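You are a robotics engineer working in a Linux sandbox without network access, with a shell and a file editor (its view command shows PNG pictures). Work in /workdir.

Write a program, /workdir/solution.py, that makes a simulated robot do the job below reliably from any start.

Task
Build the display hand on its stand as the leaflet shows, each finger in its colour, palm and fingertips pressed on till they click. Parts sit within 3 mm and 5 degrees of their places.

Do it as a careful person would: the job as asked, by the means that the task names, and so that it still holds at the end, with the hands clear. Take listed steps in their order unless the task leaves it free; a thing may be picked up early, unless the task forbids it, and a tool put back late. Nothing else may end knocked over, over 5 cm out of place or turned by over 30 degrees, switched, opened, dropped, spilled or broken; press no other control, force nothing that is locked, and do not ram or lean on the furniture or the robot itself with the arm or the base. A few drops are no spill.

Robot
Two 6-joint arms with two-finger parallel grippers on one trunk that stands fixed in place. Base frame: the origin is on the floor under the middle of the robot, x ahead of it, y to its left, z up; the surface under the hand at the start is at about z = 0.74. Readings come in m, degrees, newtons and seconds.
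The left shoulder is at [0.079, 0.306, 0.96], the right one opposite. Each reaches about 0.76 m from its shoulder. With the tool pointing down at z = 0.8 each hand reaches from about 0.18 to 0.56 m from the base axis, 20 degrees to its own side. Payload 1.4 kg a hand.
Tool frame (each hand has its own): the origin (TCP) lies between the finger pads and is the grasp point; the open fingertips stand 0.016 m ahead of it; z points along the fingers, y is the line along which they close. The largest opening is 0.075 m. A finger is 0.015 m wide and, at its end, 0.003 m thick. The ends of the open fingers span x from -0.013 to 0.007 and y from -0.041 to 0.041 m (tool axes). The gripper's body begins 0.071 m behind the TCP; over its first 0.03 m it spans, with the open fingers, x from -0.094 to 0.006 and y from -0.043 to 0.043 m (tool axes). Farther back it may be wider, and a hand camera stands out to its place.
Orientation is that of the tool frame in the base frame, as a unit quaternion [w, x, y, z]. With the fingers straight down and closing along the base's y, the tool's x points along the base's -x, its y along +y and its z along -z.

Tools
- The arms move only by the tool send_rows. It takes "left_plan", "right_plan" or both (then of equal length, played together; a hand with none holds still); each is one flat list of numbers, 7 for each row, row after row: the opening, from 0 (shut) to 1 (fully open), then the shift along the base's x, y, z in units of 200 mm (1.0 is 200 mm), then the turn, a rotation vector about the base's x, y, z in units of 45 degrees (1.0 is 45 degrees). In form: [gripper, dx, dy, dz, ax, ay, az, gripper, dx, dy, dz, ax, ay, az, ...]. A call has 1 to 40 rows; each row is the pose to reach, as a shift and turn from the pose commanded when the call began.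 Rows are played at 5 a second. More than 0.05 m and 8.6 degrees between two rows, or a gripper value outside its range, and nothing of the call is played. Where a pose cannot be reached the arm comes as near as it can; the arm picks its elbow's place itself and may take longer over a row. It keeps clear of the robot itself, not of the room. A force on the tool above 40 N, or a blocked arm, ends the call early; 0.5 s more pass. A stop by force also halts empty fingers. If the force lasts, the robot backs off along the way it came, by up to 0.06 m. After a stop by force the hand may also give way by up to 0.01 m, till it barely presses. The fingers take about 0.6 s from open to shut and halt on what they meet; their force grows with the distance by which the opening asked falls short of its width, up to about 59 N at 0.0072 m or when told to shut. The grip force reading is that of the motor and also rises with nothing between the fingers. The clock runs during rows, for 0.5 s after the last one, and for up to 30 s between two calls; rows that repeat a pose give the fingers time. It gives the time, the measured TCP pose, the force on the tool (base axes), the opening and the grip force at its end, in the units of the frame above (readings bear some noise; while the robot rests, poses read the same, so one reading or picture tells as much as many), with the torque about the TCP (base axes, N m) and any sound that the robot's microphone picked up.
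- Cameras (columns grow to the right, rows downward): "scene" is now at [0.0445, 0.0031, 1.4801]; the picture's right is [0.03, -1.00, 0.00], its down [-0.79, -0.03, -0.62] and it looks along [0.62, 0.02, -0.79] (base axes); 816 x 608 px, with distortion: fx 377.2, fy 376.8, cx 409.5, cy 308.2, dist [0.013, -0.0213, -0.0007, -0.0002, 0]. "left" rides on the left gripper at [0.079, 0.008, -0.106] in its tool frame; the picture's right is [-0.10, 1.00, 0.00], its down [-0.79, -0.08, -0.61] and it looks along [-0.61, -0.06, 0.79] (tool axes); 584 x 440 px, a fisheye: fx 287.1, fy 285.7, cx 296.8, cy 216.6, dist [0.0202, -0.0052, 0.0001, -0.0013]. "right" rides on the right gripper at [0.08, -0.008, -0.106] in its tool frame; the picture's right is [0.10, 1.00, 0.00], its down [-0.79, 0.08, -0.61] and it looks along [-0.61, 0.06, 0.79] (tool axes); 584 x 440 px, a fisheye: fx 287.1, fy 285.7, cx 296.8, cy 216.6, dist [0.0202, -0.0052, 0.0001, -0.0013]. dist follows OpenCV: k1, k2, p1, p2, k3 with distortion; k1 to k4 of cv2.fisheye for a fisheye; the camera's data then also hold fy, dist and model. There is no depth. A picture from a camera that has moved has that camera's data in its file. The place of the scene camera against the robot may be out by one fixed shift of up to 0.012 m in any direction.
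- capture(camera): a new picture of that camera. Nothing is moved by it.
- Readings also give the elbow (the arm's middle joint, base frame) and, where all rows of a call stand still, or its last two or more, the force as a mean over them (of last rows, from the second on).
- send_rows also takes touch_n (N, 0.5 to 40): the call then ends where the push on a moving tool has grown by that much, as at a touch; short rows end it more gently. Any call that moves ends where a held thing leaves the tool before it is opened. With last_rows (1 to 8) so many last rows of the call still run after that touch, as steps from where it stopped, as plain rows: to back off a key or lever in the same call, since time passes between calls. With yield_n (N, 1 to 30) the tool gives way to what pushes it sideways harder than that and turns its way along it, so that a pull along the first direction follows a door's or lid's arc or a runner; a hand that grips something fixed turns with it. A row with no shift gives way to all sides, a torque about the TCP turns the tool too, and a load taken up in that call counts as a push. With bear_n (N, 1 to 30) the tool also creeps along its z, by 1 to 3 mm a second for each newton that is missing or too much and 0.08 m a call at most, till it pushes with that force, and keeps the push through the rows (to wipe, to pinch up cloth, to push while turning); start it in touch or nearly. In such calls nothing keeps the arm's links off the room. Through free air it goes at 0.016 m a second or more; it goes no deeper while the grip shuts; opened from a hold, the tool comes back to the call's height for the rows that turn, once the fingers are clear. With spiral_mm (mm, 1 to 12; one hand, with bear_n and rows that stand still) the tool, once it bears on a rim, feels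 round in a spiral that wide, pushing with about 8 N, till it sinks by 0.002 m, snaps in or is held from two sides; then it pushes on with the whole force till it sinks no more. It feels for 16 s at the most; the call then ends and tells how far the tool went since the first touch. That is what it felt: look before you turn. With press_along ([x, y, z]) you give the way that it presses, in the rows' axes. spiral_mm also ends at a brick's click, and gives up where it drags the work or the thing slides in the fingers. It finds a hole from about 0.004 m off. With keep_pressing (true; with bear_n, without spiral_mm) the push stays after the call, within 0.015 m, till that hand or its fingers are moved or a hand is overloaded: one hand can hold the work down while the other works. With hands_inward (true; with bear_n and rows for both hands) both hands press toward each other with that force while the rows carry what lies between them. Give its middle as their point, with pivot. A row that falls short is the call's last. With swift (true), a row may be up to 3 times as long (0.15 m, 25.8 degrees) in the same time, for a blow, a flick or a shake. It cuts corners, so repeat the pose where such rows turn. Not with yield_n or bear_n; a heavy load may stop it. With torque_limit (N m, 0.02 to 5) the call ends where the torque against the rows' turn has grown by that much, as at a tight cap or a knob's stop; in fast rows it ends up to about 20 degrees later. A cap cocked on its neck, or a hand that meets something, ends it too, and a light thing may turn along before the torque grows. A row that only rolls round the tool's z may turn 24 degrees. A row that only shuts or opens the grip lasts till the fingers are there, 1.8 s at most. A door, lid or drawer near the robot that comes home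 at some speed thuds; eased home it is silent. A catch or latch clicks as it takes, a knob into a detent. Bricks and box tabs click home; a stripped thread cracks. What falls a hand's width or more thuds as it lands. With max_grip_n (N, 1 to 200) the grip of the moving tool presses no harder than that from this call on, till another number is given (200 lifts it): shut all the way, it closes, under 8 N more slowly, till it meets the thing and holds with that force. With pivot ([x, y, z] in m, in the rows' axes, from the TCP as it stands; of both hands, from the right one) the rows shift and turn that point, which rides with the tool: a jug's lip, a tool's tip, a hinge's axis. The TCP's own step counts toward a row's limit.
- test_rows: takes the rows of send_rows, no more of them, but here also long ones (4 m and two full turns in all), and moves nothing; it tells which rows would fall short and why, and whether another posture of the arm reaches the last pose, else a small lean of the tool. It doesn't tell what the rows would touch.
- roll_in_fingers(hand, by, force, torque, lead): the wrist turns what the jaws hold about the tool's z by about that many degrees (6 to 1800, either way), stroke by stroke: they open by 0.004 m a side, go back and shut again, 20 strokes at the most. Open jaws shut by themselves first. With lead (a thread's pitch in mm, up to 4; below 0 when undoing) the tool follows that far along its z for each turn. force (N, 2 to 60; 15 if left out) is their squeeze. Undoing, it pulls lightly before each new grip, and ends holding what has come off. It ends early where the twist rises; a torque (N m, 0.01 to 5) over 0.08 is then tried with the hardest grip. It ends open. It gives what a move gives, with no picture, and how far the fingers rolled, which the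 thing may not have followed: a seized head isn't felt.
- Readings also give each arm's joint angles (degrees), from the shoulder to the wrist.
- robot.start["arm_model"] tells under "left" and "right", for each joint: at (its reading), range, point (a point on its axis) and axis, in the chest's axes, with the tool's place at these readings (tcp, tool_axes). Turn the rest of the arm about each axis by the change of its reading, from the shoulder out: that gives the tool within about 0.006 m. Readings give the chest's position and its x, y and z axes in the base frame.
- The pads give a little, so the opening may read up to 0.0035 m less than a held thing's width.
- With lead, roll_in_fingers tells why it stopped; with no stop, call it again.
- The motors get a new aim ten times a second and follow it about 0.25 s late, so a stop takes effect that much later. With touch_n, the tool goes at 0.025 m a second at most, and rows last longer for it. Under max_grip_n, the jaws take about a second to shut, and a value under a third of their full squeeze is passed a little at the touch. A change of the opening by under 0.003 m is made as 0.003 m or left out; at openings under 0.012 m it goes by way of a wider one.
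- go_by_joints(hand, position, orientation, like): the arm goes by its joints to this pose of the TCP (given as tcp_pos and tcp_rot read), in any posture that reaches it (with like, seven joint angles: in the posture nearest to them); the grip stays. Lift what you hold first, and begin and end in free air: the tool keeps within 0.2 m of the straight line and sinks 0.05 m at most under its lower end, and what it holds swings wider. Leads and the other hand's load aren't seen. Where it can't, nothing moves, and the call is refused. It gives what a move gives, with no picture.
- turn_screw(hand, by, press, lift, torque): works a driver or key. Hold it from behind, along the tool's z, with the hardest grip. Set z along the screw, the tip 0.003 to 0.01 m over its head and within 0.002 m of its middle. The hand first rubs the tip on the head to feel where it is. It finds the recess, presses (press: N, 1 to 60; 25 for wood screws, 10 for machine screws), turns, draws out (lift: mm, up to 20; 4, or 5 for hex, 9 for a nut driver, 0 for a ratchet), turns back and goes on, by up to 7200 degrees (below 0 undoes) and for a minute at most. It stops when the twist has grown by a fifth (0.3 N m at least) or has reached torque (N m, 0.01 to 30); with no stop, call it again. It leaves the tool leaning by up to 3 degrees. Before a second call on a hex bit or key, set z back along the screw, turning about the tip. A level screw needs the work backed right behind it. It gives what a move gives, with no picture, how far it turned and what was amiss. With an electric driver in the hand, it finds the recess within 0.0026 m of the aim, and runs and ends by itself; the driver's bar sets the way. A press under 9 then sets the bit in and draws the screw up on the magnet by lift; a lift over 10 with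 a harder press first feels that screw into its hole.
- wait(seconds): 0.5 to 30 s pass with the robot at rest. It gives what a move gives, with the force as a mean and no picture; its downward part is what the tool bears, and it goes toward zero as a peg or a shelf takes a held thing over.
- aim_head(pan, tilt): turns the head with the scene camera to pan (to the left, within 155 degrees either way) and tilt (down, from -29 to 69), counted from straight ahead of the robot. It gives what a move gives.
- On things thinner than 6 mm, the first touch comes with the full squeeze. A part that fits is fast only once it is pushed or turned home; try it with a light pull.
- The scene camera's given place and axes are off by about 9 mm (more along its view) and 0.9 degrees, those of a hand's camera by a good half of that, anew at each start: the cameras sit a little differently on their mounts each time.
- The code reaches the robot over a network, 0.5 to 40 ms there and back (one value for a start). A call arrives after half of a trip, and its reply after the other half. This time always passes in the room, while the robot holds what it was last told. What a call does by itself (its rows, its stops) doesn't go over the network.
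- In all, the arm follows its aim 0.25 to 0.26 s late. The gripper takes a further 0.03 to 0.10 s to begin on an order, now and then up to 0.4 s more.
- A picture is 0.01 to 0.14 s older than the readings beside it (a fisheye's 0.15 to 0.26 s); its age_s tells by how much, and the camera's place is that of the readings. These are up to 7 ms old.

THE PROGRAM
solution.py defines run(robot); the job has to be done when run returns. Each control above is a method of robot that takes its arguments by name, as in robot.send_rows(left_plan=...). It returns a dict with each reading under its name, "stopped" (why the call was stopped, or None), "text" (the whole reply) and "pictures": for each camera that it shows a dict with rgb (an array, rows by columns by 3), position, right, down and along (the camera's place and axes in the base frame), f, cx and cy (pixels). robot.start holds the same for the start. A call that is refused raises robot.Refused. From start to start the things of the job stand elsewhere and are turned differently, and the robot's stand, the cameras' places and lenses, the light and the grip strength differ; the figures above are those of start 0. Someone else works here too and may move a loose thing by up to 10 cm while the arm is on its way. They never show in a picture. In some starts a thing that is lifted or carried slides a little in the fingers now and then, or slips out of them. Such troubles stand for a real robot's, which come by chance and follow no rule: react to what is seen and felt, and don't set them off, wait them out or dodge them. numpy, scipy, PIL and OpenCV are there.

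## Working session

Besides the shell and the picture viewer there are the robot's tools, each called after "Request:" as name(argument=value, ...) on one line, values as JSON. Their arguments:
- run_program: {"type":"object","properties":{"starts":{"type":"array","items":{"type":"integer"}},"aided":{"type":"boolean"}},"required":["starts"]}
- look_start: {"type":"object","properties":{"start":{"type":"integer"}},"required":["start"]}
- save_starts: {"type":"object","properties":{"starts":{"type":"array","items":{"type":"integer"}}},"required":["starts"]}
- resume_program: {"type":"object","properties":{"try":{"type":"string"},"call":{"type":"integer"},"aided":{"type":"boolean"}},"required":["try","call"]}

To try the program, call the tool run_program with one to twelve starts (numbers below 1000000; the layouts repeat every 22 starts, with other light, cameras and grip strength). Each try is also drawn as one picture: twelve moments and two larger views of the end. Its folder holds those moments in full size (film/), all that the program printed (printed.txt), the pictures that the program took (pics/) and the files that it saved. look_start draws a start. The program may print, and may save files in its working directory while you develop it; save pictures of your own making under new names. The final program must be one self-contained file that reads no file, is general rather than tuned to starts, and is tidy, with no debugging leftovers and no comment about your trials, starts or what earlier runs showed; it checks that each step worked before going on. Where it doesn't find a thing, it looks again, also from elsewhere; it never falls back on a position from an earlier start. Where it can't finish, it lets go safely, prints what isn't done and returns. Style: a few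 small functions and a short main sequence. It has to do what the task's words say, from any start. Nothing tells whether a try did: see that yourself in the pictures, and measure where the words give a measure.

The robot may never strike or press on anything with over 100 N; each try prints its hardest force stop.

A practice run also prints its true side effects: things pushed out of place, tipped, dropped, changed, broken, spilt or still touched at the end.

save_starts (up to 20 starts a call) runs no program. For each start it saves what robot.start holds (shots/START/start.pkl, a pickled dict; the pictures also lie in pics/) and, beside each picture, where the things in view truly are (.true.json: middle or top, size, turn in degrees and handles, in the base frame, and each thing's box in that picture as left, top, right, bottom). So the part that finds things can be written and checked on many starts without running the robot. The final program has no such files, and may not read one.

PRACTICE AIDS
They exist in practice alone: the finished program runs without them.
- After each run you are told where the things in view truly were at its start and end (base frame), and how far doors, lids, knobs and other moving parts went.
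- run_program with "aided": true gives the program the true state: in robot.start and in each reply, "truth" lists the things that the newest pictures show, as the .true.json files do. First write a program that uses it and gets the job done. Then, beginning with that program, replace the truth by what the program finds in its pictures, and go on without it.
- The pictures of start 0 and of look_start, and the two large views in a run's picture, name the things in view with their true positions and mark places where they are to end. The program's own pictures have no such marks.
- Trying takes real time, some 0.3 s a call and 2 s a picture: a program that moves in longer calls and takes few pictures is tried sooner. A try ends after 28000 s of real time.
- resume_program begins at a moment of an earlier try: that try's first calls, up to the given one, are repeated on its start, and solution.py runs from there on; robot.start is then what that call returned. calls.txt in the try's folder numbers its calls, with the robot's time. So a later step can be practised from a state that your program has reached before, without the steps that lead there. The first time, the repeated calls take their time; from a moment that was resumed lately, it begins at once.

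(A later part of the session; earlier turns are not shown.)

```bash
cd /workdir && cat src/c_move.py
```

```text
# ---------------------------------------------------------------- clearance

def stacked_planes(solids):
    most = max(len(solid.planes) for solid in solids)
    return np.array([np.resize(solid.planes, (most, 4)) for solid in solids], np.float32)


TOOL_PLANES = stacked_planes(FINGER_SOLIDS[1] + GRIPPER_SOLIDS)
BODY_CORNERS = np.vstack([solid.corners for solid in GRIPPER_SOLIDS])
FINGER_CORNERS = np.vstack([solid.corners for solid in FINGER_SOLIDS[1] + FINGER_SOLIDS[-1]])
TOOL_OUTLINE = MM * np.array([(-44, 0, -166), (79, 0, -106)] + [(x, side * y, z) for side in (1, -1)
                                                                for x, y, z in ((-90, 40, -85), (0, 40, -85), (0, 20, 5))])
BEAM_MIDDLE, BEAM_HALF = np.array([0, 0, 0.843]), np.array([0.187, 0.47, 0.04])


def clearance(T, width, cloud, margin=0.0):
    """How near a tool at T comes to a cloud of points, up to 30 mm; all but the fingers count margin nearer."""
    local = (cloud - T[:3, 3]) @ T[:3, :3]
    local[:, 1] = abs(local[:, 1])
    local = local[(local[:, 1] < 0.09) & (abs(local[:, 0]) < 0.13) & (local[:, 2] < 0.046)].astype(np.float32)
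    if not len(local):
        return 0.03
    planes, fingers = TOOL_PLANES.copy(), len(FINGER_PIECES)
    planes[:fingers, :, 3] -= planes[:fingers, :, 1] * width / 2
    planes[fingers:, :, 3] -= margin
    return min((planes[..., :3] @ local.T + planes[..., 3:]).max(1).min(), 0.03)


def height_over_table(T, margin=0.0):
    return min((FINGER_CORNERS @ T[2, :3]).min(), (BODY_CORNERS @ T[2, :3]).min() - margin) + T[2, 3] - TABLE


def link_clearance(points, cloud):
    """How near the wrist and forearm come to a cloud of points."""
    middles = np.array([points[4], points[3], 0.7 * points[3] + 0.3 * points[2]])
    high = cloud[cloud[:, 2] > middles[:, 2].min() - 0.08]
    return np.linalg.norm(high[:, None] - middles, axis=2).min(initial=0.08) - 0.05


def body_clearance(hand, q):
    """How near an arm comes to the room that the robot keeps round its beam, its post and the upper arm."""
    T, joints, _ = forward(hand, q)
    points = np.vstack([np.linspace(joints[2], joints[3], 3), apply(T, TOOL_OUTLINE)])
    outside = abs(points - BEAM_MIDDLE) - BEAM_HALF
    beam = np.linalg.norm(outside.clip(0), axis=1) + outside.max(1).clip(None, 0)
    upper_arm = np.linalg.norm(points[3:, None] - np.linspace(joints[1], joints[2], 9), axis=2)
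    return min(beam[:3].min() - 0.04, beam[3:].min(), np.linalg.norm(points[:, :2], axis=1).min() - 0.1, upper_arm.min() - 0.07)


def raised(T, height):
    return frame(height * UP) @ T


# ---------------------------------------------------------------- moving

GRIP_POINT = np.array([0, 0, 12 * MM])
LAG = np.radians([0.17, 0.39, 0.35, 0.26, 0.27, 0.27])
COMPLIANCE = ArmModel.FLEX + 1 / np.array([80, 80, 80, 11, 11, 11])


def pushing(hand, q, force):
    """The joint aims with which an arm held at q pushes straight down with its fingertips."""
    T, points, axes = forward(hand, q)
    return q - force * COMPLIANCE * np.cross(axes, apply(T, GRIP_POINT) - points)[:, 2]


class Stuck(Exception):
    """The job can't go on."""


class Slipped(Exception):
    """A held thing has left the fingers."""


class Arm:
    """Moves one arm through joint angles, allowing for its joints' friction and give."""

    def __init__(self, robot, world, hand):
        self.robot, self.world, self.hand, self.model = robot, world, hand, world.arms[hand]
        self.aim, self.opening, self.load, self.span, self.clicked = self.model.q, OPEN, None, 0, False
        self.parking = np.radians([75 * SIDE[hand], -5, 100, 65, 0, 0])

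    def read(self, name):
        return self.world.reading[f"{self.hand}_{name}"]

    def pose(self):
        return self.model.pose()

    def reach(self, T, spare=3 * DEG):
        """The joint readings for a true tool pose, or None if it lies too near the arm's limits."""
        q = self.model.readings_for(T, exact=False)
        return q if q is not None and (q > LOWEST + spare).all() and (q < HIGHEST - spare).all() and q[2] > 25 * DEG else None

    def send(self, path, rest=1, step=0.03):
        """Plays a path of joint aims as rows; true if all were played."""
        aims = [self.aim]
        for q in path:
            aims += list(np.linspace(aims[-1], q, self.steps(aims[-1], q, step) + 1)[1:])
        aims += aims[-1:] * rest
        for first in range(0, len(aims) - 1, 24):
            start, *poses = (forward(self.hand, q)[0] for q in aims[first:first + 25])
            rows = [(self.opening / OPEN, *(T - start)[:3, 3] / 0.2, *rotvec(T @ inverse(start)) / (45 * DEG)) for T in poses]
            reply = self.robot.send_rows(**{self.hand + "_plan": np.ravel(rows).tolist()})
            self.world.take(reply)
            self.clicked |= "snap" in reply["text"] or "click" in reply["text"]
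            whole = not (reply["stopped"] or "short" in reply["text"] or "out of reach" in reply["text"])
            self.aim = aims[first + len(rows)] if whole else self.model.q
            if self.load and self.read("width") < self.span / 2:
                self.load = None
                raise Slipped
            if not whole:
                return False
        return True

    def follow(self, path, step):
        """Goes through free air along joint readings and ends at rest on the last."""
        lead, aims = self.aim - self.model.q, []
        for before, q in zip([self.model.q] + path, path):
            lead = np.where(abs(q - before) > 0.05 * DEG, LAG * np.sign(q - before), lead)
            aims.append(q + lead)
        if not self.send(aims, 1, step):
            return False
        self.model.came_from(before)
        self.aim = self.model.q + np.clip(self.aim - self.model.q, -4 * LAG, 4 * LAG)
        return True

    def steps(self, a, b, step):
        poses = [forward(self.hand, q)[0] for q in np.linspace(a, b, 5)]
        shares = [max(np.linalg.norm((B - A)[:3, 3]) / step, np.linalg.norm(rotvec(B @ inverse(A))) / (7 * DEG))
                  for A, B in zip(poses, poses[1:])]
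        return max(1, int(np.ceil(4 * max(shares))))

    def line(self, T, step=0.015):
        """Goes straight to a true tool pose."""
        start = self.pose()
        shift, spin = (T - start)[:3, 3], rotvec(T @ inverse(start))
        shares = np.linspace(0, 1, int(np.linalg.norm(shift) / step) + 2)[1:]
        path = [self.model.readings_for(frame(start[:3, 3] + s * shift, turn(*s * spin) @ start[:3, :3])) for s in shares]
        path = [np.clip(q, LOWEST, HIGHEST) for q in itertools.takewhile(lambda q: q is not None, path)]
        return bool(path) and self.follow(path, 1.5 * step) and len(path) == len(shares)

    def levers(self, point):
        """How a point in the room moves with each joint."""
        _, points, axes = forward(self.hand, self.model.q + self.model.slack(self.model.torque, self.model.sides))
        return np.cross(axes @ self.model.footing()[:3, :3].T, point - apply(self.model.footing(), points))

    def shift(self, change):
        """Turns some joints a little while friction holds the others."""
        q, sign = self.model.q, np.sign(change)
        gap = self.aim - q
        return self.send([q + np.where(sign, change + sign * np.maximum(LAG, sign * gap), 0.6 * gap)])

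    def nudge(self, point, target, within, dipping=False):
        """Brings a point of the tool to a target by the fewest and finest joints; gives its distance before and after each try.

        With dipping it only has to be where the shoulder alone would lower it onto the target.
        """
        distances = []
        while True:
            here = apply(self.pose(), point)
            levers = self.levers(here)
            flatten = np.eye(3) - np.outer(levers[1], UP) / levers[1, 2] * dipping
            miss, offers = flatten @ (target - here), []
            distances.append(np.linalg.norm(miss))
            if distances[-1] < within or len(distances) > 4:
                return distances
            for joints in (list(c) for n in (1, 2, 3) for c in itertools.combinations(range(6), n)):
                A, change = np.vstack([flatten @ levers[joints].T, 0.2 * levers[joints, 2], 0.015 * np.eye(len(joints))]), np.zeros(6)
                change[joints], residual = np.linalg.lstsq(A, np.pad(miss, (0, len(A) - 3)), rcond=None)[:2]
                offers.append((residual.sum() + np.square(A * 0.13 * DEG).sum(), change))
            self.shift(min(offers, key=lambda offer: offer[0])[1])

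    def dip(self, point, depth):
        """Lowers a point of the tool by the shoulder alone, which hardly lets it stray."""
        return self.shift(-depth / self.levers(apply(self.pose(), point))[1, 2] * (np.arange(6) == 1))

    def press(self, forces):
        """Gives short pushes straight down, each harder than the last, till a click is heard."""
        self.clicked = False
        for force in forces:
            whole = self.send([pushing(self.hand, self.model.q, f) for f in (0.9 * force, force, 0.97 * force, 1.5)], 0, 0.025)
            if self.clicked or not whole:
                break
        return self.clicked

    def grip(self, opening):
        self.opening = float(np.clip(opening, 0, OPEN))
        self.send([self.aim])

    def pick(self, thing, point, width):
        """Shuts the fingers on a point of a thing, which is the load from then on if the width is right."""
        self.grip(0)
        self.span = self.read("width")
        thing.lost = not 0.6 * width < self.span < width + 4 * MM
        if not thing.lost:
            held = inverse(self.pose()) @ thing.pose()
            held[1, 3] -= apply(held, point)[1]
            thing.put(self.model, held, [1, 0.3, 1, 1, 2, 1], apply(held, point))
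            self.load = thing

    def release(self, play):
        self.load = None
        self.grip(self.span + play)

    def rise(self, height):
        self.line(raised(self.pose(), height))

    def room(self, q, cloud):
        """The clearance of the arm and its load at some joint readings."""
        T, points, _ = forward(self.hand, q + self.model.slack(0, 0))
        T, points = self.model.footing() @ T, apply(self.model.footing(), points)
        room = min(clearance(T, max(self.opening, self.read("width")), cloud), height_over_table(T),
                   link_clearance(points, cloud), body_clearance(self.hand, q))
        if self.load:
            held = T @ self.load.local()
            near = apply(inverse(held), cloud)
            near = near[np.linalg.norm(near, axis=1) < self.load.height + 0.1]
            room = min([room, apply(held, self.load.skin)[:, 2].min() - TABLE]
                       + [solid.distances(near).max(1).min(initial=1) for solid in self.load.solids[:2]])
        return room

    def travel(self, goal):
        """Goes to joint readings by the shortest of some ways that lead clear over everything."""
        start, cloud = self.model.q, self.world.cloud(self.load)
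        lifts = np.radians([(0, -a, b, -c, 0, 0) for a, b, c in
                            ((0, 0, 0), (10, 0, 0), (20, 0, 0), (20, 20, 0), (20, 0, 20), (35, 10, 0), (35, 35, 0), (50, 30, 10))])
        wanted = min(0.02, self.room(start, cloud) - 1 * MM, self.room(goal, cloud) - 1 * MM)
        best = -np.inf, None
        for out, back in sorted(itertools.product(lifts, lifts), key=lambda pair: abs(np.array(pair)).sum()):
            path = [start] + [np.clip(q, LOWEST + 2 * DEG, HIGHEST - 2 * DEG) for q in (start + out, goal + back)] + [goal]
            room = np.inf
            for q in (q for a, b in zip(path, path[1:]) for q in np.linspace(a, b, int(abs(b - a).max() / (2 * DEG)) + 1)[1:]):
                room = min(room, self.room(q, cloud))
                if room <= best[0]:
                    break
            best = max(best, (room, path), key=lambda way: way[0])
            if room >= wanted:
                break
        path = [q for a, q in zip(best[1], best[1][1:]) if abs(q - a).max() > 1e-6]
        return not path or self.follow(path, 0.03 if self.load else 0.045)

    def park(self):
        if abs(self.model.q - self.parking).max() > 3 * DEG:
            self.travel(self.parking)
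```

```bash
cd /workdir && cat src/e_job.py
```

```text
# ---------------------------------------------------------------- the job

# Poses for the right hand from which its camera surveys the table: x, y, z, yaw, lean.
VIEWS = [(0.28, -0.32, 0.95, 0, 0), (0.32, -0.12, 0.97, 60, 5), (0.44, -0.2, 0.99, -25, 25), (0.36, -0.34, 0.94, 40, -5)]
# Where a part is tried, in mm from its pin, till it goes on.
SEARCH = [(0, 0), (0, 0), (0, 1.2), (0, -1.2), (1.2, 0), (-1.2, 0), (0, 0)]
HAND_ROOM = box((-80, 80), (-22, 22), (55, 205))


class Seat(NamedTuple):
    """Where a part ends on its support, and how far above that it meets its pin (all in mm)."""
    part: str
    support: Thing
    x: float
    z: float
    entry: float
    clicks: bool = False

    def places(self, thing):
        tight = self.support.name == "palm"
        spare = 0 if self.clicks else self.entry - (12 if tight else 30)
        return [Place(self.support.pose() @ frame(np.array([self.x, 0, self.z]) * MM, turn(z=yaw)), (self.entry + 20) * MM,
                      spare * MM, (5 if tight else 14) * MM, 22 * self.clicks) for yaw in ((0,) if thing.round else (0, np.pi))]

    def occupant(self, things):
        return next((thing for thing in things.values() if thing.parent is self.support and thing.name.startswith(self.part)
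                     and abs(thing.local()[0, 3] / MM - self.x) < 10), None)


def leaflet(things):
    """The leaflet's steps, each a list of seats."""
    stand, palm, wrist = things["stand"], things["palm"], PLATE + CUFF_HEIGHT
    steps = [[Seat(part, stand, 0, z, TENON_TOP - z, part == "palm")]
             for part, z in (("cuff", PLATE), ("wrist ring", wrist), ("palm", wrist + RING_HEIGHT))]
    steps += [[Seat(f"{kind} {colour} segment", palm, x, foot + sum(lengths[:row]), sum(lengths[row:]) + PIN_STUB)
               for colour, (x, foot, lengths) in DIGITS.items() if row < len(lengths)] for row, kind in enumerate(("long", "short"))]
    tips = [Seat("fingertip", palm, x, foot + sum(lengths), PIN_STUB, True) for x, foot, lengths in DIGITS.values()]
    return steps + [sorted(tips, key=lambda seat: seat.z)]


class Threading:
    """Brings a held part down its pin to target, its final pose on the support."""

    def __init__(self, arm, seat, target):
        self.arm, self.thing, self.seat, self.target, self.entry = arm, arm.load, seat, target, seat.entry * MM

    def offset(self):
        return (inverse(self.seat.support.pose() @ self.target) @ self.thing.pose())[:3, 3]

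    def go_to(self, height):
        self.arm.line(raised(self.seat.support.pose() @ self.target, height) @ inverse(self.thing.local()))

    def align(self, aside):
        """Corrects the part's place just over the pin by the pictures."""
        for _ in range(3):
            self.thing.unsettle(0.3)
            self.arm.world.look(self.arm.hand)
            if not self.thing.round:
                self.arm.world.look("scene")
            mouth = apply(self.seat.support.pose() @ self.target, np.r_[np.multiply(aside, MM), self.entry])
            if self.arm.nudge(self.thing.local()[:3, 3], mouth, 0.9 * MM, dipping=True)[0] < 0.9 * MM:
                return

    def attempt(self, aside, lowest):
        """True if the part went onto its pin down to lowest and, where it has to, clicked."""
        self.go_to(self.entry + 7 * MM)
        self.align(aside)
        self.arm.dip(self.thing.local()[:3, 3], self.offset()[2] - self.entry + 5 * MM)
        if self.seat.entry > PIN_STUB:
            self.go_to(max(lowest, self.entry - 15 * MM))
            if self.offset()[2] > self.entry - 6 * MM:
                return False
            self.go_to(lowest)
        return not self.seat.clicks or self.arm.press((9, 17, 22, 28))


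class Builder:
    """The skills of the job."""

    def __init__(self, robot):
        self.world = World(robot)
        self.things = self.world.things
        self.arms = {hand: Arm(robot, self.world, hand) for hand in SIDE}
        self.area = None

    def use(self, hand):
        """The arm of that hand, with the other one out of its way."""
        for arm in self.arms.values():
            if arm.hand != hand:
                arm.park()
        return self.arms.get(hand)

    def overview(self):
        self.use(None)
        return self.world.look("scene")

    def view(self, hand, x, y, z, yaw, lean):
        arm = self.use(hand)
        for height in (z, z + 0.05):
            q = arm.reach(frame((x, -y * SIDE[hand], height), tool_axes(-yaw * DEG * SIDE[hand], lean * DEG)))
            if q is not None and arm.room(q, self.world.cloud()) > 0.02:
                arm.travel(q)
                return self.world.look(hand)

    def survey(self):
        """Finds the parts, and learns the arms' errors from a few views."""
        self.use(None)
        sight = self.world.sight("scene")
        self.world.fixtures = sight.upright_card()
        sight.study()
        for hand, view in itertools.product(SIDE, VIEWS):
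            self.view(hand, *view)
        self.find([self.things["stand"]])
        self.area = ConvexHull([t.middle()[:2] for t in self.things.values() if t.known]).equations
        for thing in self.things.values():
            thing.may_lie = True

    def find(self, things):
        """Looks with the head and then with the hands till the place of one of these things is known."""
        def found():
            return [thing for thing in things if thing.known and not thing.lost]

        for look in [self.overview] + [partial(self.view, hand, *view) for hand, view in itertools.product(SIDE, VIEWS)] + [self.overview]:
            if not found():
                look()
        if not found():
            raise Stuck(f"the {things[0].name} can't be found")
        return found()

    def stops(self, thing, avoiding=None):
        """Places on a few empty spots among the parts, handy for either arm or for both."""
        grid = np.mgrid[0.2:0.7:0.015, -0.6:0.6:0.015].reshape(2, -1).T
        grid = grid[(grid @ self.area[:, :2].T + self.area[:, 2]).max(1) < 0]
        room = cKDTree(self.world.cloud(thing)[:, :2]).query(grid)[0]
        for other, distance in [(self.things["stand"], 0.1)] + [(avoiding, 0.22)] * bool(avoiding):
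            room = np.minimum(room, np.linalg.norm(grid - other.middle()[:2], axis=1) - distance)
        room -= abs(thing.skin[:, 0]).max()
        far = np.array([np.linalg.norm(grid - shoulder(hand)[:2], axis=1) for hand in SIDE])
        spots, free = [], room > min(0.025, room.max() / 2)
        for unhandy in (abs(far - 0.38).max(0), *abs(far - 0.38), abs(far - 0.38).max(0), *abs(far - 0.3)):
            if free.any():
                spots.append(grid[free][(np.minimum(room, 0.08) - 0.5 * unhandy)[free].argmax()])
                free &= np.linalg.norm(grid - spots[-1], axis=1) > 0.06
        return [Place(frame(np.r_[spot, 0]) @ rest) for spot in spots for rest in thing.stop_poses()]

    def take(self, arm, move):
        """Picks a thing up; false if it isn't where it was thought to be, or the fingers get no hold of it."""
        def moved():
            self.world.look(arm.hand)
            change = inverse(way.place.T) @ thing.pose()
            return np.linalg.norm(change[:3, 3]) > 5 * MM or np.linalg.norm(rotvec(change)) > 10 * DEG

        thing, way = move.thing, move.take
        _, point, width = move.grip.hold.on(thing)
        arm.opening = min(width + way.place.play, OPEN)
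        arm.travel(way.hover)
        if moved():
            return False
        if not thing.lost:
            arm.line(raised(thing.pose() @ inverse(way.place.T) @ way.tool, 1 * MM))
            if not moved() and arm.nudge(GRIP_POINT, apply(thing.pose(), point), 1.5 * MM)[-1] < 4 * MM:
                arm.pick(thing, point, width)
            if not arm.load:
                arm.grip(width + way.place.play)
            arm.rise(way.place.rise)
        if not arm.load:
            thing.failures.append(move.grip)
            self.world.look(arm.hand)
        return bool(arm.load)

    def set_down(self, arm, way, target):
        thing = arm.load
        arm.travel(way.hover)
        thing.unsettle(1)
        self.world.look(arm.hand)
        arm.line(target @ inverse(thing.local()))
        arm.release(way.place.play)
        thing.lay(frame((thing.middle() - apply(way.place.T, thing.solids[0].middle)) * (1, 1, 0)) @ way.place.T, 3)
        arm.rise(way.place.rise)
        self.world.look(arm.hand)

    def thread(self, arm, move, seat, target):
        """Puts the held part on its seat; it stays in the hand if it won't go on."""
        thing, way, threading = move.thing, move.put, Threading(arm, seat, target)
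        try:
            arm.travel(way.hover)
            thing.unsettle(1)
            self.world.look(arm.hand)
            if not any(threading.attempt(aside, way.height) for aside in SEARCH):
                thing.failures.append(move.grip)
                return threading.go_to(way.place.rise)
        except Slipped:
            if np.linalg.norm(threading.offset()[:2]) > 5 * MM:
                raise
        felt = bool(arm.load)
        arm.release(way.place.play)
        thing.put(seat.support, target, [0.4, 0.4, 2 if felt else 6, 0.5, 0.5, 0 if thing.round else 2])
        arm.rise(way.place.rise - way.height)
        if felt:
            self.world.look(arm.hand)
        elif self.unseen([thing]):
            thing.drop()
        elif thing.local()[2, 3] > target[2, 3] + 3 * MM:
            thing.put(None, thing.pose(), [1, 1, 1, 1, 1, 1])

    def unseen(self, parts):
        """Looks at fitted parts from before or behind the hand, and gives those that don't show."""
        middle, across = np.mean([part.middle() for part in parts], 0), heading(self.things["stand"].pose()[:3, 1])
        cloud, views = self.world.cloud(), []
        for arm, yaw, lean in itertools.product(self.arms.values(), range(0, 360, 20), (25, 40)):
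            tool = frame(middle, tool_axes(across + yaw * DEG, lean * DEG)) @ frame(-0.12 * UP)
            q = arm.reach(tool)
            if q is not None and arm.room(q, cloud) > 0.02:
                views.append((posture_cost(q, tool) + 2 * np.sin(yaw * DEG) ** 2 - lean / 40, arm.hand, q))
        for _, hand, q in sorted(views, key=lambda view: view[0])[:9:4]:
            if parts:
                self.use(hand).travel(q)
                fits = self.world.look(hand)
                parts = [part for part in parts if fits.get(part, 0) < 0.45]
        return parts

    def check(self, seats):
        """True unless a part that was felt to go onto one of these seats doesn't show there but on the table."""
        unseen = self.unseen([seat.occupant(self.things) for seat in seats])
        for part in unseen:
            part.lost = True
            self.overview()
            part.lost = False
        return all(part.parent for part in unseen)

    def carry(self, move, seat=None):
        """Makes one move, onto a seat or to a stop on the table; a part that doesn't get there is put back."""
        arm, thing = self.use(move.grip.hand), move.thing
        target = move.put.tool @ inverse(move.take.tool) @ move.take.place.T
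        on_support = inverse(seat.support.pose()) @ target if seat else None
        try:
            try:
                if self.take(arm, move):
                    self.thread(arm, move, seat, on_support) if seat else self.set_down(arm, move.put, target)
            finally:
                if arm.load:
                    self.set_down(arm, move.take, move.take.place.T)
        except Slipped:
            arm.release(5 * MM)
            thing.drop()
            arm.rise(20 * MM)
            self.world.robot.wait(seconds=3)

    def drag(self, thing, arm, stages):
        """Draws a thing along under the shut fingertips."""
        place = thing.middle()
        self.use(arm.hand).opening = 0
        arm.travel(arm.reach(stages[0], 0))
        self.world.look(arm.hand)
        shift = frame(thing.middle() - place)
        if not thing.lost and np.linalg.norm(shift[:3, 3]) < 15 * MM:
            arm.line(shift @ stages[1])
            arm.line(shift @ stages[-1], 0.008)
            arm.rise(HOVER)
            thing.lay(frame((stages[-1] - stages[1])[:3, 3] / 2) @ thing.pose(), 25)
            self.world.look(arm.hand)

    def free(self, thing):
        """Gets at a thing that no grip reaches: clears away a neighbour that is in the way, or drags it."""
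        arms = self.arms.values()
        others = sorted((t for t in self.world.loose() if t.known and t is not thing), key=lambda t: np.linalg.norm(t.middle() - thing.middle()))
        clouds = [self.world.cloud(thing, *others[:n]) for n in range(len(others) + 1)]
        options = [ways(arms, thing, holds(thing, True), Place(thing.pose()), cloud) for cloud in (clouds[0], clouds[-1])]
        if options[1] and not options[0]:
            options = (ways(arms, thing, holds(thing, True), Place(thing.pose()), cloud) for cloud in clouds)
        else:
            choices = list(drags(arms, thing))
            options = (next((c for c in choices if min(clearance(T, 2 * thing.radius, cloud, 3 * MM) for T in c[1]) > 3 * MM), None)
                       for cloud in clouds)
        drag = next(options)
        if drag:
            return self.drag(thing, *drag)
        blocker = next((other for other, option in zip(others, options) if option), None)
        move = blocker and plan(arms, blocker, self.stops(blocker, thing), [], self.world.cloud(blocker), True)
        if not move:
            raise Stuck(f"the {thing.name} can't be reached")
        self.carry(move)

    def clear_site(self):
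        """Fetches the finger parts that the finished hand would make hard to get at."""
        arms, stand = self.arms.values(), self.things["stand"]
        site = np.vstack([self.world.fixtures, apply(stand.pose(), np.vstack([stand.skin, HAND_ROOM.skin(8 * MM)]))])
        for thing in [t for t in self.world.loose() if t.known and t.radius < 15 * MM and t.round]:
            for _ in range(5):
                if any(way.cost < 1.2 for way in ways(arms, thing, holds(thing), Place(thing.pose()), site).values()):
                    break
                move = plan(arms, thing, self.stops(thing), [], self.world.cloud(thing), True)
                self.carry(move) if move else self.free(thing)
                self.find([thing])

    def parts_for(self, seat):
        return self.find([thing for thing in self.world.loose() if thing.name.startswith(seat.part)])

    def advance(self, seats):
        """Makes one move toward filling one of the seats."""
        if any(thing.lost for thing in self.things.values()):
            self.overview()
        self.find([self.things["stand"]])
        for askew, seat in itertools.product((False, True), seats):
            parts = self.parts_for(seat)
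            goals = seat.places(parts[0])
            for detours in (False, True):
                moves = [plan(self.arms.values(), thing, goals, self.stops(thing) * detours, self.world.cloud(thing), askew) for thing in parts]
                move = min(filter(None, moves), key=lambda m: m.cost, default=None)
                if move and (detours or move.cost < REGRIP_COST):
                    return self.carry(move, seat if any(move.put.place is goal for goal in goals) else None)
        self.free(self.parts_for(seats[0])[0])

    def empty(self, seats):
        return [seat for seat in seats if not seat.occupant(self.things)]

    def do_step(self, seats):
        """Fills the seats of one step and checks them."""
        for _ in range(10 + 4 * len(seats)):
            if self.empty(seats):
                self.advance(self.empty(seats))
            elif self.check(seats):
                return
        raise Stuck("a part doesn't go on")


def run(robot):
    builder = Builder(robot)
    steps = leaflet(builder.things)
    try:
        builder.survey()
        builder.clear_site()
        for seats in steps:
            builder.do_step(seats)
    except (Stuck, robot.Refused) as trouble:
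        print(f"Stopped: {trouble}. Not fitted: {', '.join(seat.part for seat in builder.empty(sum(steps, [])))}.")
    builder.use(None)
```

```bash
cd /workdir && sed -n 1,330p src/b_see.py
```

```text
# ---------------------------------------------------------------- pictures

WOOD = np.array([215.0, 160, 115])
GAMMA = 1.4
# colour: (range of hue, least saturation, how far outside the true outline its edge shows in px)
COLOURS = {"red": ((-12, 15), 0.68, 0), "orange": ((15, 30), 0.74, 0), "yellow": ((30, 52), 0.72, 0),
           "green": ((75, 135), 0.45, 0), "teal": ((155, 187), 0.45, -0.2), "blue": ((190, 222), 0.45, -0.22),
           "purple": ((255, 335), 0.38, 0), "white": (None, None, -0.1), "dark": (None, None, -0.15)}


def white_balance(rgb):
    """The gains that give the table's wood its standard colour."""
    pixels = rgb[::3, ::3].reshape(-1, 3) + 1.0
    r, g, b = pixels.T
    wood = (r > 90) & (r > 1.08 * g) & (g > 1.02 * b) & (r < 1.9 * g) & (r < 3.2 * b) & (r > 1.3 * b) & (r < 254)
    return (WOOD / np.median(pixels[wood], 0) if wood.sum() > 500 else np.ones(3)).astype(np.float32)


def sample(image, uv):
    uv = uv.astype(np.float32)
    return cv2.remap(image, uv[..., 0], uv[..., 1], cv2.INTER_LINEAR, borderMode=cv2.BORDER_REPLICATE)


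class Picture:
    """One picture with its lens. Points are given in the camera's axes."""

    def __init__(self, shot, gain):
        self.fisheye, self.k = shot["model"] == "fisheye", np.array(shot["dist"], float)
        self.focal, self.centre = np.array([shot["f"], shot["fy"]]), np.array([shot["cx"], shot["cy"]])
        self.size = np.array(shot["rgb"].shape[1::-1])
        self.rgb = shot["rgb"] * gain / np.float32(255)
        self.linear = self.rgb ** np.float32(GAMMA)
        self.hsv = cv2.split(cv2.cvtColor(cv2.GaussianBlur(self.rgb, (0, 0), 0.7), cv2.COLOR_RGB2HSV))
        self.masks = {}

    def pixels(self, X):
        k = self.k
        if self.fisheye:
            r = np.hypot(X[..., 0], X[..., 1]) + 1e-12
            angle = np.arctan2(r, X[..., 2])
            a = np.minimum(angle ** 2, 1.8)
            scale = angle * (1 + a * (k[0] + a * (k[1] + a * (k[2] + a * k[3])))) / r
            return X[..., :2] * scale[..., None] * self.focal + self.centre
        m = X[..., :2] / X[..., 2:]
        a = np.minimum((m * m).sum(-1, keepdims=True), 2.2)
        skew = 2 * m * (m @ k[[3, 2]])[..., None] + a * k[[3, 2]]
        return (m * (1 + a * (k[0] + a * (k[1] + a * k[4]))) + skew) * self.focal + self.centre

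    def rays(self, uv):
        m = (uv - self.centre) / self.focal
        for _ in range(5):
            r = np.linalg.norm(m, axis=-1, keepdims=True) + 1e-12
            ray = np.concatenate([m / r * np.sin(r), np.cos(r)] if self.fisheye else [m, np.ones_like(r)], -1)
            m = m + (uv - self.pixels(ray)) / self.focal
        return unit(ray)

    def slopes(self, X, normals):
        """How far the pixels of X move along their normals for each twist of the thing."""
        moved = self.pixels(X + 1e-5 * np.eye(3)[:, None]) - self.pixels(X)
        g = (moved * normals).sum(-1).T / 1e-5
        return np.hstack([g, np.cross(X, g)])

    def shows(self, uv):
        inside = ((uv > 5) & (uv < self.size - 6)).all(-1)
        return inside & (np.linalg.norm(uv - self.centre, axis=-1) < (290 if self.fisheye else np.inf))

    def mask(self, colour, lax=False):
        """Where a colour shows; if lax, also where it may show in shade or sheen."""
        if (colour, lax) not in self.masks:
            hue, saturation, value = self.hsv
            if colour == "dark":
                mask = (value < 0.45) & (saturation * value < 0.16)
            elif colour == "white":
                mask = (value > 0.42 - 0.12 * lax) * np.clip((0.42 - saturation) / 0.14, 0, 1)
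            elif colour == "wood":
                mask = (hue > 12) & (hue < 42) & (saturation > 0.25) & (saturation < 0.72) & (value > 0.35)
            else:
                (low, high), least, _ = COLOURS[colour]
                wider, paler, darkest = (6, 0.05, 0.12) if high < 60 else (25, 0.25, 0.06)
                mask = (hue - low + wider * lax) % 360 < high - low + 2 * wider * lax
                mask &= (saturation > least - paler * lax) & (value > darkest)
            self.masks[colour, lax] = mask.astype(np.float32)
        return self.masks[colour, lax]

    def blobs(self, colour):
        """The middle and the area of each patch of a colour."""
        mask = cv2.morphologyEx(self.mask(colour), cv2.MORPH_CLOSE, np.ones((3, 3)))
        outlines = cv2.findContours(mask.astype(np.uint8), cv2.RETR_LIST, cv2.CHAIN_APPROX_NONE)[0]
        moments = [cv2.moments(o) for o in outlines if cv2.contourArea(o, True) < -10]
        return [(np.array([m["m10"], m["m01"]]) / m["m00"], m["m00"]) for m in moments]

    def outline(self, corners):
        """Points along the outline of a convex piece, their pixels and their outward normals."""
        ahead = unit(corners.mean(0))
        depth = corners @ ahead
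        if depth.min() < 0.005 or ahead[2] < 0.3:
            return np.zeros((0, 3)), np.zeros((0, 2)), np.zeros((0, 2))
        right = unit(np.array([ahead[2], 0, -ahead[0]]))
        flat = corners @ np.array([right, np.cross(ahead, right)]).T / depth[:, None] * self.focal[0]
        start = cv2.convexHull(flat.astype(np.float32), returnPoints=False)[:, 0]
        end = np.roll(start, -1)
        run = np.r_[0, np.cumsum(np.linalg.norm(flat[end] - flat[start], axis=1) + 1e-9)]
        count = int(np.clip(run[-1] / 2.5, 20, 200))
        at = np.interp((np.arange(count) + 0.5) / count * run[-1], run, np.arange(len(run)))
        first, last = corners[start[at.astype(int)]], corners[end[at.astype(int)]]
        return self.along(first + (last - first) * (at % 1)[:, None], last - first)

    def along(self, X, tangents):
        uv = self.pixels(X)
        return X, uv, unit(self.pixels(X + 1e-4 * unit(tangents)) - uv)[:, ::-1] * (1, -1)

    def match(self, colour, uv, normals, reach):
        """The shift at which an outline best holds a colour and has none of it outside, and how well."""
        step = max(1, reach / 14)
        shifts = np.mgrid[-reach:reach + 0.1:step, -reach:reach + 0.1:step].reshape(2, -1).T
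        band = np.clip(np.ptp(uv, axis=0).max() / 12, 1.5, 3 + step) * normals
        at, masks = uv + shifts[:, None], (self.mask(colour), self.mask(colour, lax=True))
        scores = np.maximum(*((sample(mask, at - band) - sample(mask, at + band)).mean(1) for mask in masks))
        near = scores >= scores.max() - 0.03
        near &= np.linalg.norm(shifts - shifts[scores.argmax()], axis=1) <= 3 * step
        return scores.max(), shifts[near].mean(0)

    def edges(self, colour, uv, normals, reach):
        """How far out along each normal the edge of a colour lies; nan where there is none."""
        t = np.arange(-reach - 2, reach + 2.01, 0.5)
        line = uv[:, None] + normals[:, None] * t[:, None]
        profile, member = sample(self.linear, line), sample(self.mask(colour), line)
        inner = (profile * member[..., None]).sum((0, 1)) / (member.sum() + 1e-9)
        outer = profile[:, -2:].mean(1)
        contrast = unit(inner + 1e-9) * (colour != "dark") - outer / np.sqrt((outer ** 2).sum(1, keepdims=True) + 0.01)
        level = (profile * unit(contrast + 1e-9)[:, None]).sum(2)
        fall = cv2.filter2D(level, -1, np.array([[1, 2, 2, 0, -2, -2, -1]]) / 5)[:, 3:-3]
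        crests = fall[:, 1:-1] * (fall[:, 1:-1] >= np.maximum(fall[:, :-2], fall[:, 2:]))
        k = (crests * (1 - 0.4 * (t[4:-4] / (reach + 0.5)) ** 2)).argmax(1) + 1
        rows = np.arange(len(k))
        before, peak, after = fall[rows, k - 1], fall[rows, k], fall[rows, k + 1]
        offset = t[k + 3] + np.clip((before - after) / np.minimum(before - 2 * peak + after, -1e-9) / 4, -0.5, 0.5)
        held = sample(self.mask(colour, lax=True), uv[:, None] + normals[:, None] * (offset[:, None] - (2, 3))[..., None]).max(1)
        sound = (crests[rows, k - 1] > 0.02) & (held > 0.4)
        return np.where(sound, offset - COLOURS[colour][2], np.nan)


# ---------------------------------------------------------------- the filter

class Belief:
    """Mean and covariance of the small corrections to all poses and to the arms' models."""

    def __init__(self):
        self.x, self.P = np.zeros(0), np.zeros((0, 0))

    def block(self, spread):
        first = len(self.x)
        self.x, self.P = np.pad(self.x, (0, len(spread))), np.pad(self.P, (0, len(spread)))
        self.fade(slice(first, len(self.x)), 0, spread)
        return slice(first, len(self.x))

    def fade(self, block, keep, spread):
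        """Keeps a share of what is known of a block and adds noise to it."""
        self.x[block] *= keep
        self.P[block] *= keep
        self.P[:, block] *= keep
        self.P[block, block] += np.diag(np.square(spread))

    def fuse(self, prior, H, b):
        """One Gauss-Newton step from a prior, with evidence H, b linearised at the present mean."""
        x, P = prior
        used = np.flatnonzero(np.diag(H))
        H = H[np.ix_(used, used)]
        gain = np.linalg.solve(np.eye(len(used)) + H @ P[np.ix_(used, used)], H @ P[used])
        P = P - P[:, used] @ gain
        self.P = (P + P.T) / 2
        self.x = x + self.P[:, used] @ (b[used] + H @ (self.x - x)[used])


class Node:
    """A frame that rides on a parent, or on the room; the filter corrects it about a pivot."""

    def __init__(self, belief):
        self.belief, self.block = belief, belief.block(np.zeros(6))
        self.parent, self.pivot, self.rest = None, np.eye(4), np.eye(4)

    def put(self, parent, T, spread, pivot=None):
        """Sets the frame anew in its parent's axes; spread is in mm and degrees."""
        self.parent, self.pivot = parent, frame(T[:3, 3] if pivot is None else pivot)
        self.rest = inverse(self.pivot) @ T
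        self.loosen(spread, keep=0)

    def loosen(self, spread, keep=1):
        self.belief.fade(self.block, keep, np.multiply(spread, [MM] * 3 + [DEG] * 3))

    def local(self):
        x = self.belief.x[self.block]
        return self.pivot @ frame(x[:3], turn(*x[3:])) @ self.rest

    def pose(self):
        return self.parent.pose() @ self.local() if self.parent else self.local()

    def twists(self):
        """The frame's twist in the room for each of the filter's corrections."""
        J = self.parent.twists() if self.parent else np.zeros((6, len(self.belief.x)))
        pivot = self.pivot @ frame(self.belief.x[self.block][:3])
        J[:, self.block] = adjoint(self.parent.pose() @ pivot if self.parent else pivot)
        return J


class ArmModel:
    """Where a tool truly is: its readings corrected for the base, joint offsets, flex, play and a passing rest."""
    FLEX = np.radians([0, 0.04, 0.02, 0.5, 0.7, 0])
    REST = np.radians([0.08, 0.06, 0.06, 0.12, 0.12, 0.15])

    def __init__(self, belief, hand, q):
        self.belief, self.hand, self.q, self.sides = belief, hand, q, np.zeros(6)
        self.base = belief.block([10 * MM] * 3 + [1 * DEG] * 2)
        self.errors = belief.block(np.r_[[2 * DEG] * 6, np.radians([0, 0.08, 0.1, 0.3, 0.5, 0.5]), [0.15 * DEG] * 6, self.REST])
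        self.moved_to(q)

    def moved_to(self, q):
        keep = 0.9 * np.exp(-np.linalg.norm(q - self.q) / 0.4)
        self.belief.fade(slice(self.errors.stop - 6, self.errors.stop), keep, self.REST * np.sqrt(1 - keep ** 2))
        self.q, self.torque, self.sides = q, gravity_torque(self.hand, q), self.sides_at(q)

    def came_from(self, q):
        """Notes the way by which the joints made the last stretch to their readings."""
        now, self.q = self.q, q
        self.q, self.sides = now, self.sides_at(now)

    def sides_at(self, q):
        """On which side of its play each joint lies: where gravity holds it, else behind its last motion."""
        trailing = np.clip(self.sides - (q - self.q) / (0.15 * DEG), -1, 1)
        return np.clip(trailing + gravity_torque(self.hand, q) / 0.08, -1, 1)

    def slack(self, torque, sides):
        offset, flex, play, rest = self.belief.x[self.errors].reshape(4, 6)
        return offset + (self.FLEX + flex) * torque + play * sides + rest

    def footing(self):
        x, at = self.belief.x[self.base], shoulder(self.hand)
        return frame(at + x[:3], turn(*x[3:])) @ frame(-at)

    def pose(self):
        return self.footing() @ forward(self.hand, self.q + self.slack(self.torque, self.sides))[0]

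    def twists(self):
        _, points, axes = forward(self.hand, self.q + self.slack(self.torque, self.sides))
        joints = adjoint(self.footing()) @ np.hstack([np.cross(points, axes), axes]).T
        J = np.zeros((6, len(self.belief.x)))
        J[:, self.base] = adjoint(frame(apply(self.footing(), shoulder(self.hand))))[:, :5]
        J[:, self.errors] = np.hstack([joints, joints * self.torque, joints * self.sides, joints])
        return J

    def solids(self, width, from_hand):
        """The arm's pieces and their poses; from its own hand camera only the gripper shows."""
        T, points, _ = forward(self.hand, self.q + self.slack(self.torque, self.sides))
        placed = [(solid, T @ frame([0, side * width / 2, 0])) for side in (1, -1) for solid in FINGER_SOLIDS[side]]
        placed += [(solid, T) for solid in GRIPPER_SOLIDS[:1 if from_hand else None]]
        for link, a, b in zip([] if from_hand else LINK_SOLIDS, points[1:], points[2:]):
            placed.append((link, frame(a, turn(z=heading(b - a)) @ turn(y=np.arccos(unit(b - a)[2])))))
        return [(solid, self.footing() @ T) for solid, T in placed]

    def readings_for(self, T, exact=True):
        """The joint readings at which the tool is truly at T; None beyond the arm's length."""
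        q = joints_for(self.hand, inverse(self.footing()) @ T)
        if q is None or not exact:
            return None if q is None else q - self.slack(0, 0)
        torque = gravity_torque(self.hand, q)
        return q - self.slack(torque, self.sides_at(q - self.slack(torque, self.sides)))


class Thing(Node):
    """A part of the kit. Its frame lies under its middle, with z up as it stands in the finished hand."""

    def __init__(self, belief, name, colour, solids):
        super().__init__(belief)
        self.name, self.colour, self.solids = name, colour, solids
        self.skin = np.vstack([solid.skin() for solid in solids])
        self.radius, self.height = solids[0].corners[:, 1].max(), solids[0].corners[:, 2].max()
        self.round = len(solids) == 1
        self.known = self.lost = False
        self.may_lie, self.judged_from, self.failures = colour == "blue", 0, []

    def middle(self):
        return apply(self.pose(), self.solids[0].middle)

    def lies(self):
        return bool(abs(self.pose()[2, 2]) < 0.5)

    def resting_poses(self):
        """The ways it can lie on the table with its middle over the origin."""
        yaws = np.arange(0, 360, 15 if self.round else 6) * DEG
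        turns = [np.eye(3)] if self.round else [turn(z=yaw) for yaw in yaws]
        if self.round and self.may_lie:
            turns += [turn(z=yaw) @ turn(y=np.pi / 2) for yaw in yaws]
        middle, corners = self.solids[0].middle, self.solids[0].corners
        return [frame(np.r_[-(R @ middle)[:2], TABLE - (corners @ R[2]).min()], R) for R in turns]

    def stop_poses(self):
        """The ways to set it down between two grips: upright, or lying if it lies now."""
        poses = self.resting_poses()
        return poses[:1] + poses[1::3] * self.lies() if self.round else poses[::5]

    def unsettle(self, mm):
        """Allows for its having slid by some mm: on the table, on its pin or between the fingers."""
        if self.parent is None:
            spins = min(mm * 0.04 / self.solids[0].reach, 10) * (not self.round or self.lies())
            self.loosen([mm, mm, 0, 0, 0, spins])
        elif isinstance(self.parent, Thing):
            self.loosen(np.multiply(mm, [0.1, 0.1, 1, 0.1, 0.1, 0 if self.round else 0.5]))
        else:
            self.loosen(np.multiply(mm, [1, 0.1, 1, 0.2, 2, 0.2] if self.round else [1, 0.1, 1, 0.7, 2, 0.7]))

    def lay(self, T, spread=10):
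        """Takes it to rest on the table at about T."""
        self.put(None, T, [0, 0, 0.1, 0, 0, 0], apply(T, self.solids[0].middle))
        self.unsettle(spread)
        self.known, self.lost, self.judged_from = True, False, np.inf if self.round and self.may_lie else 0

    def drop(self):
        """Takes it to have fallen to somewhere on the table."""
        self.lay(frame(self.middle() * (1, 1, 0)) @ self.resting_poses()[0])
        self.lost = True


class Sight:
    """Finds the things in one picture and corrects the filter by their outlines."""

    def __init__(self, world, picture, camera, screens):
        self.world, self.belief, self.things = world, world.belief, list(world.things.values())
        self.picture, self.camera, self.screens = picture, camera, screens
```

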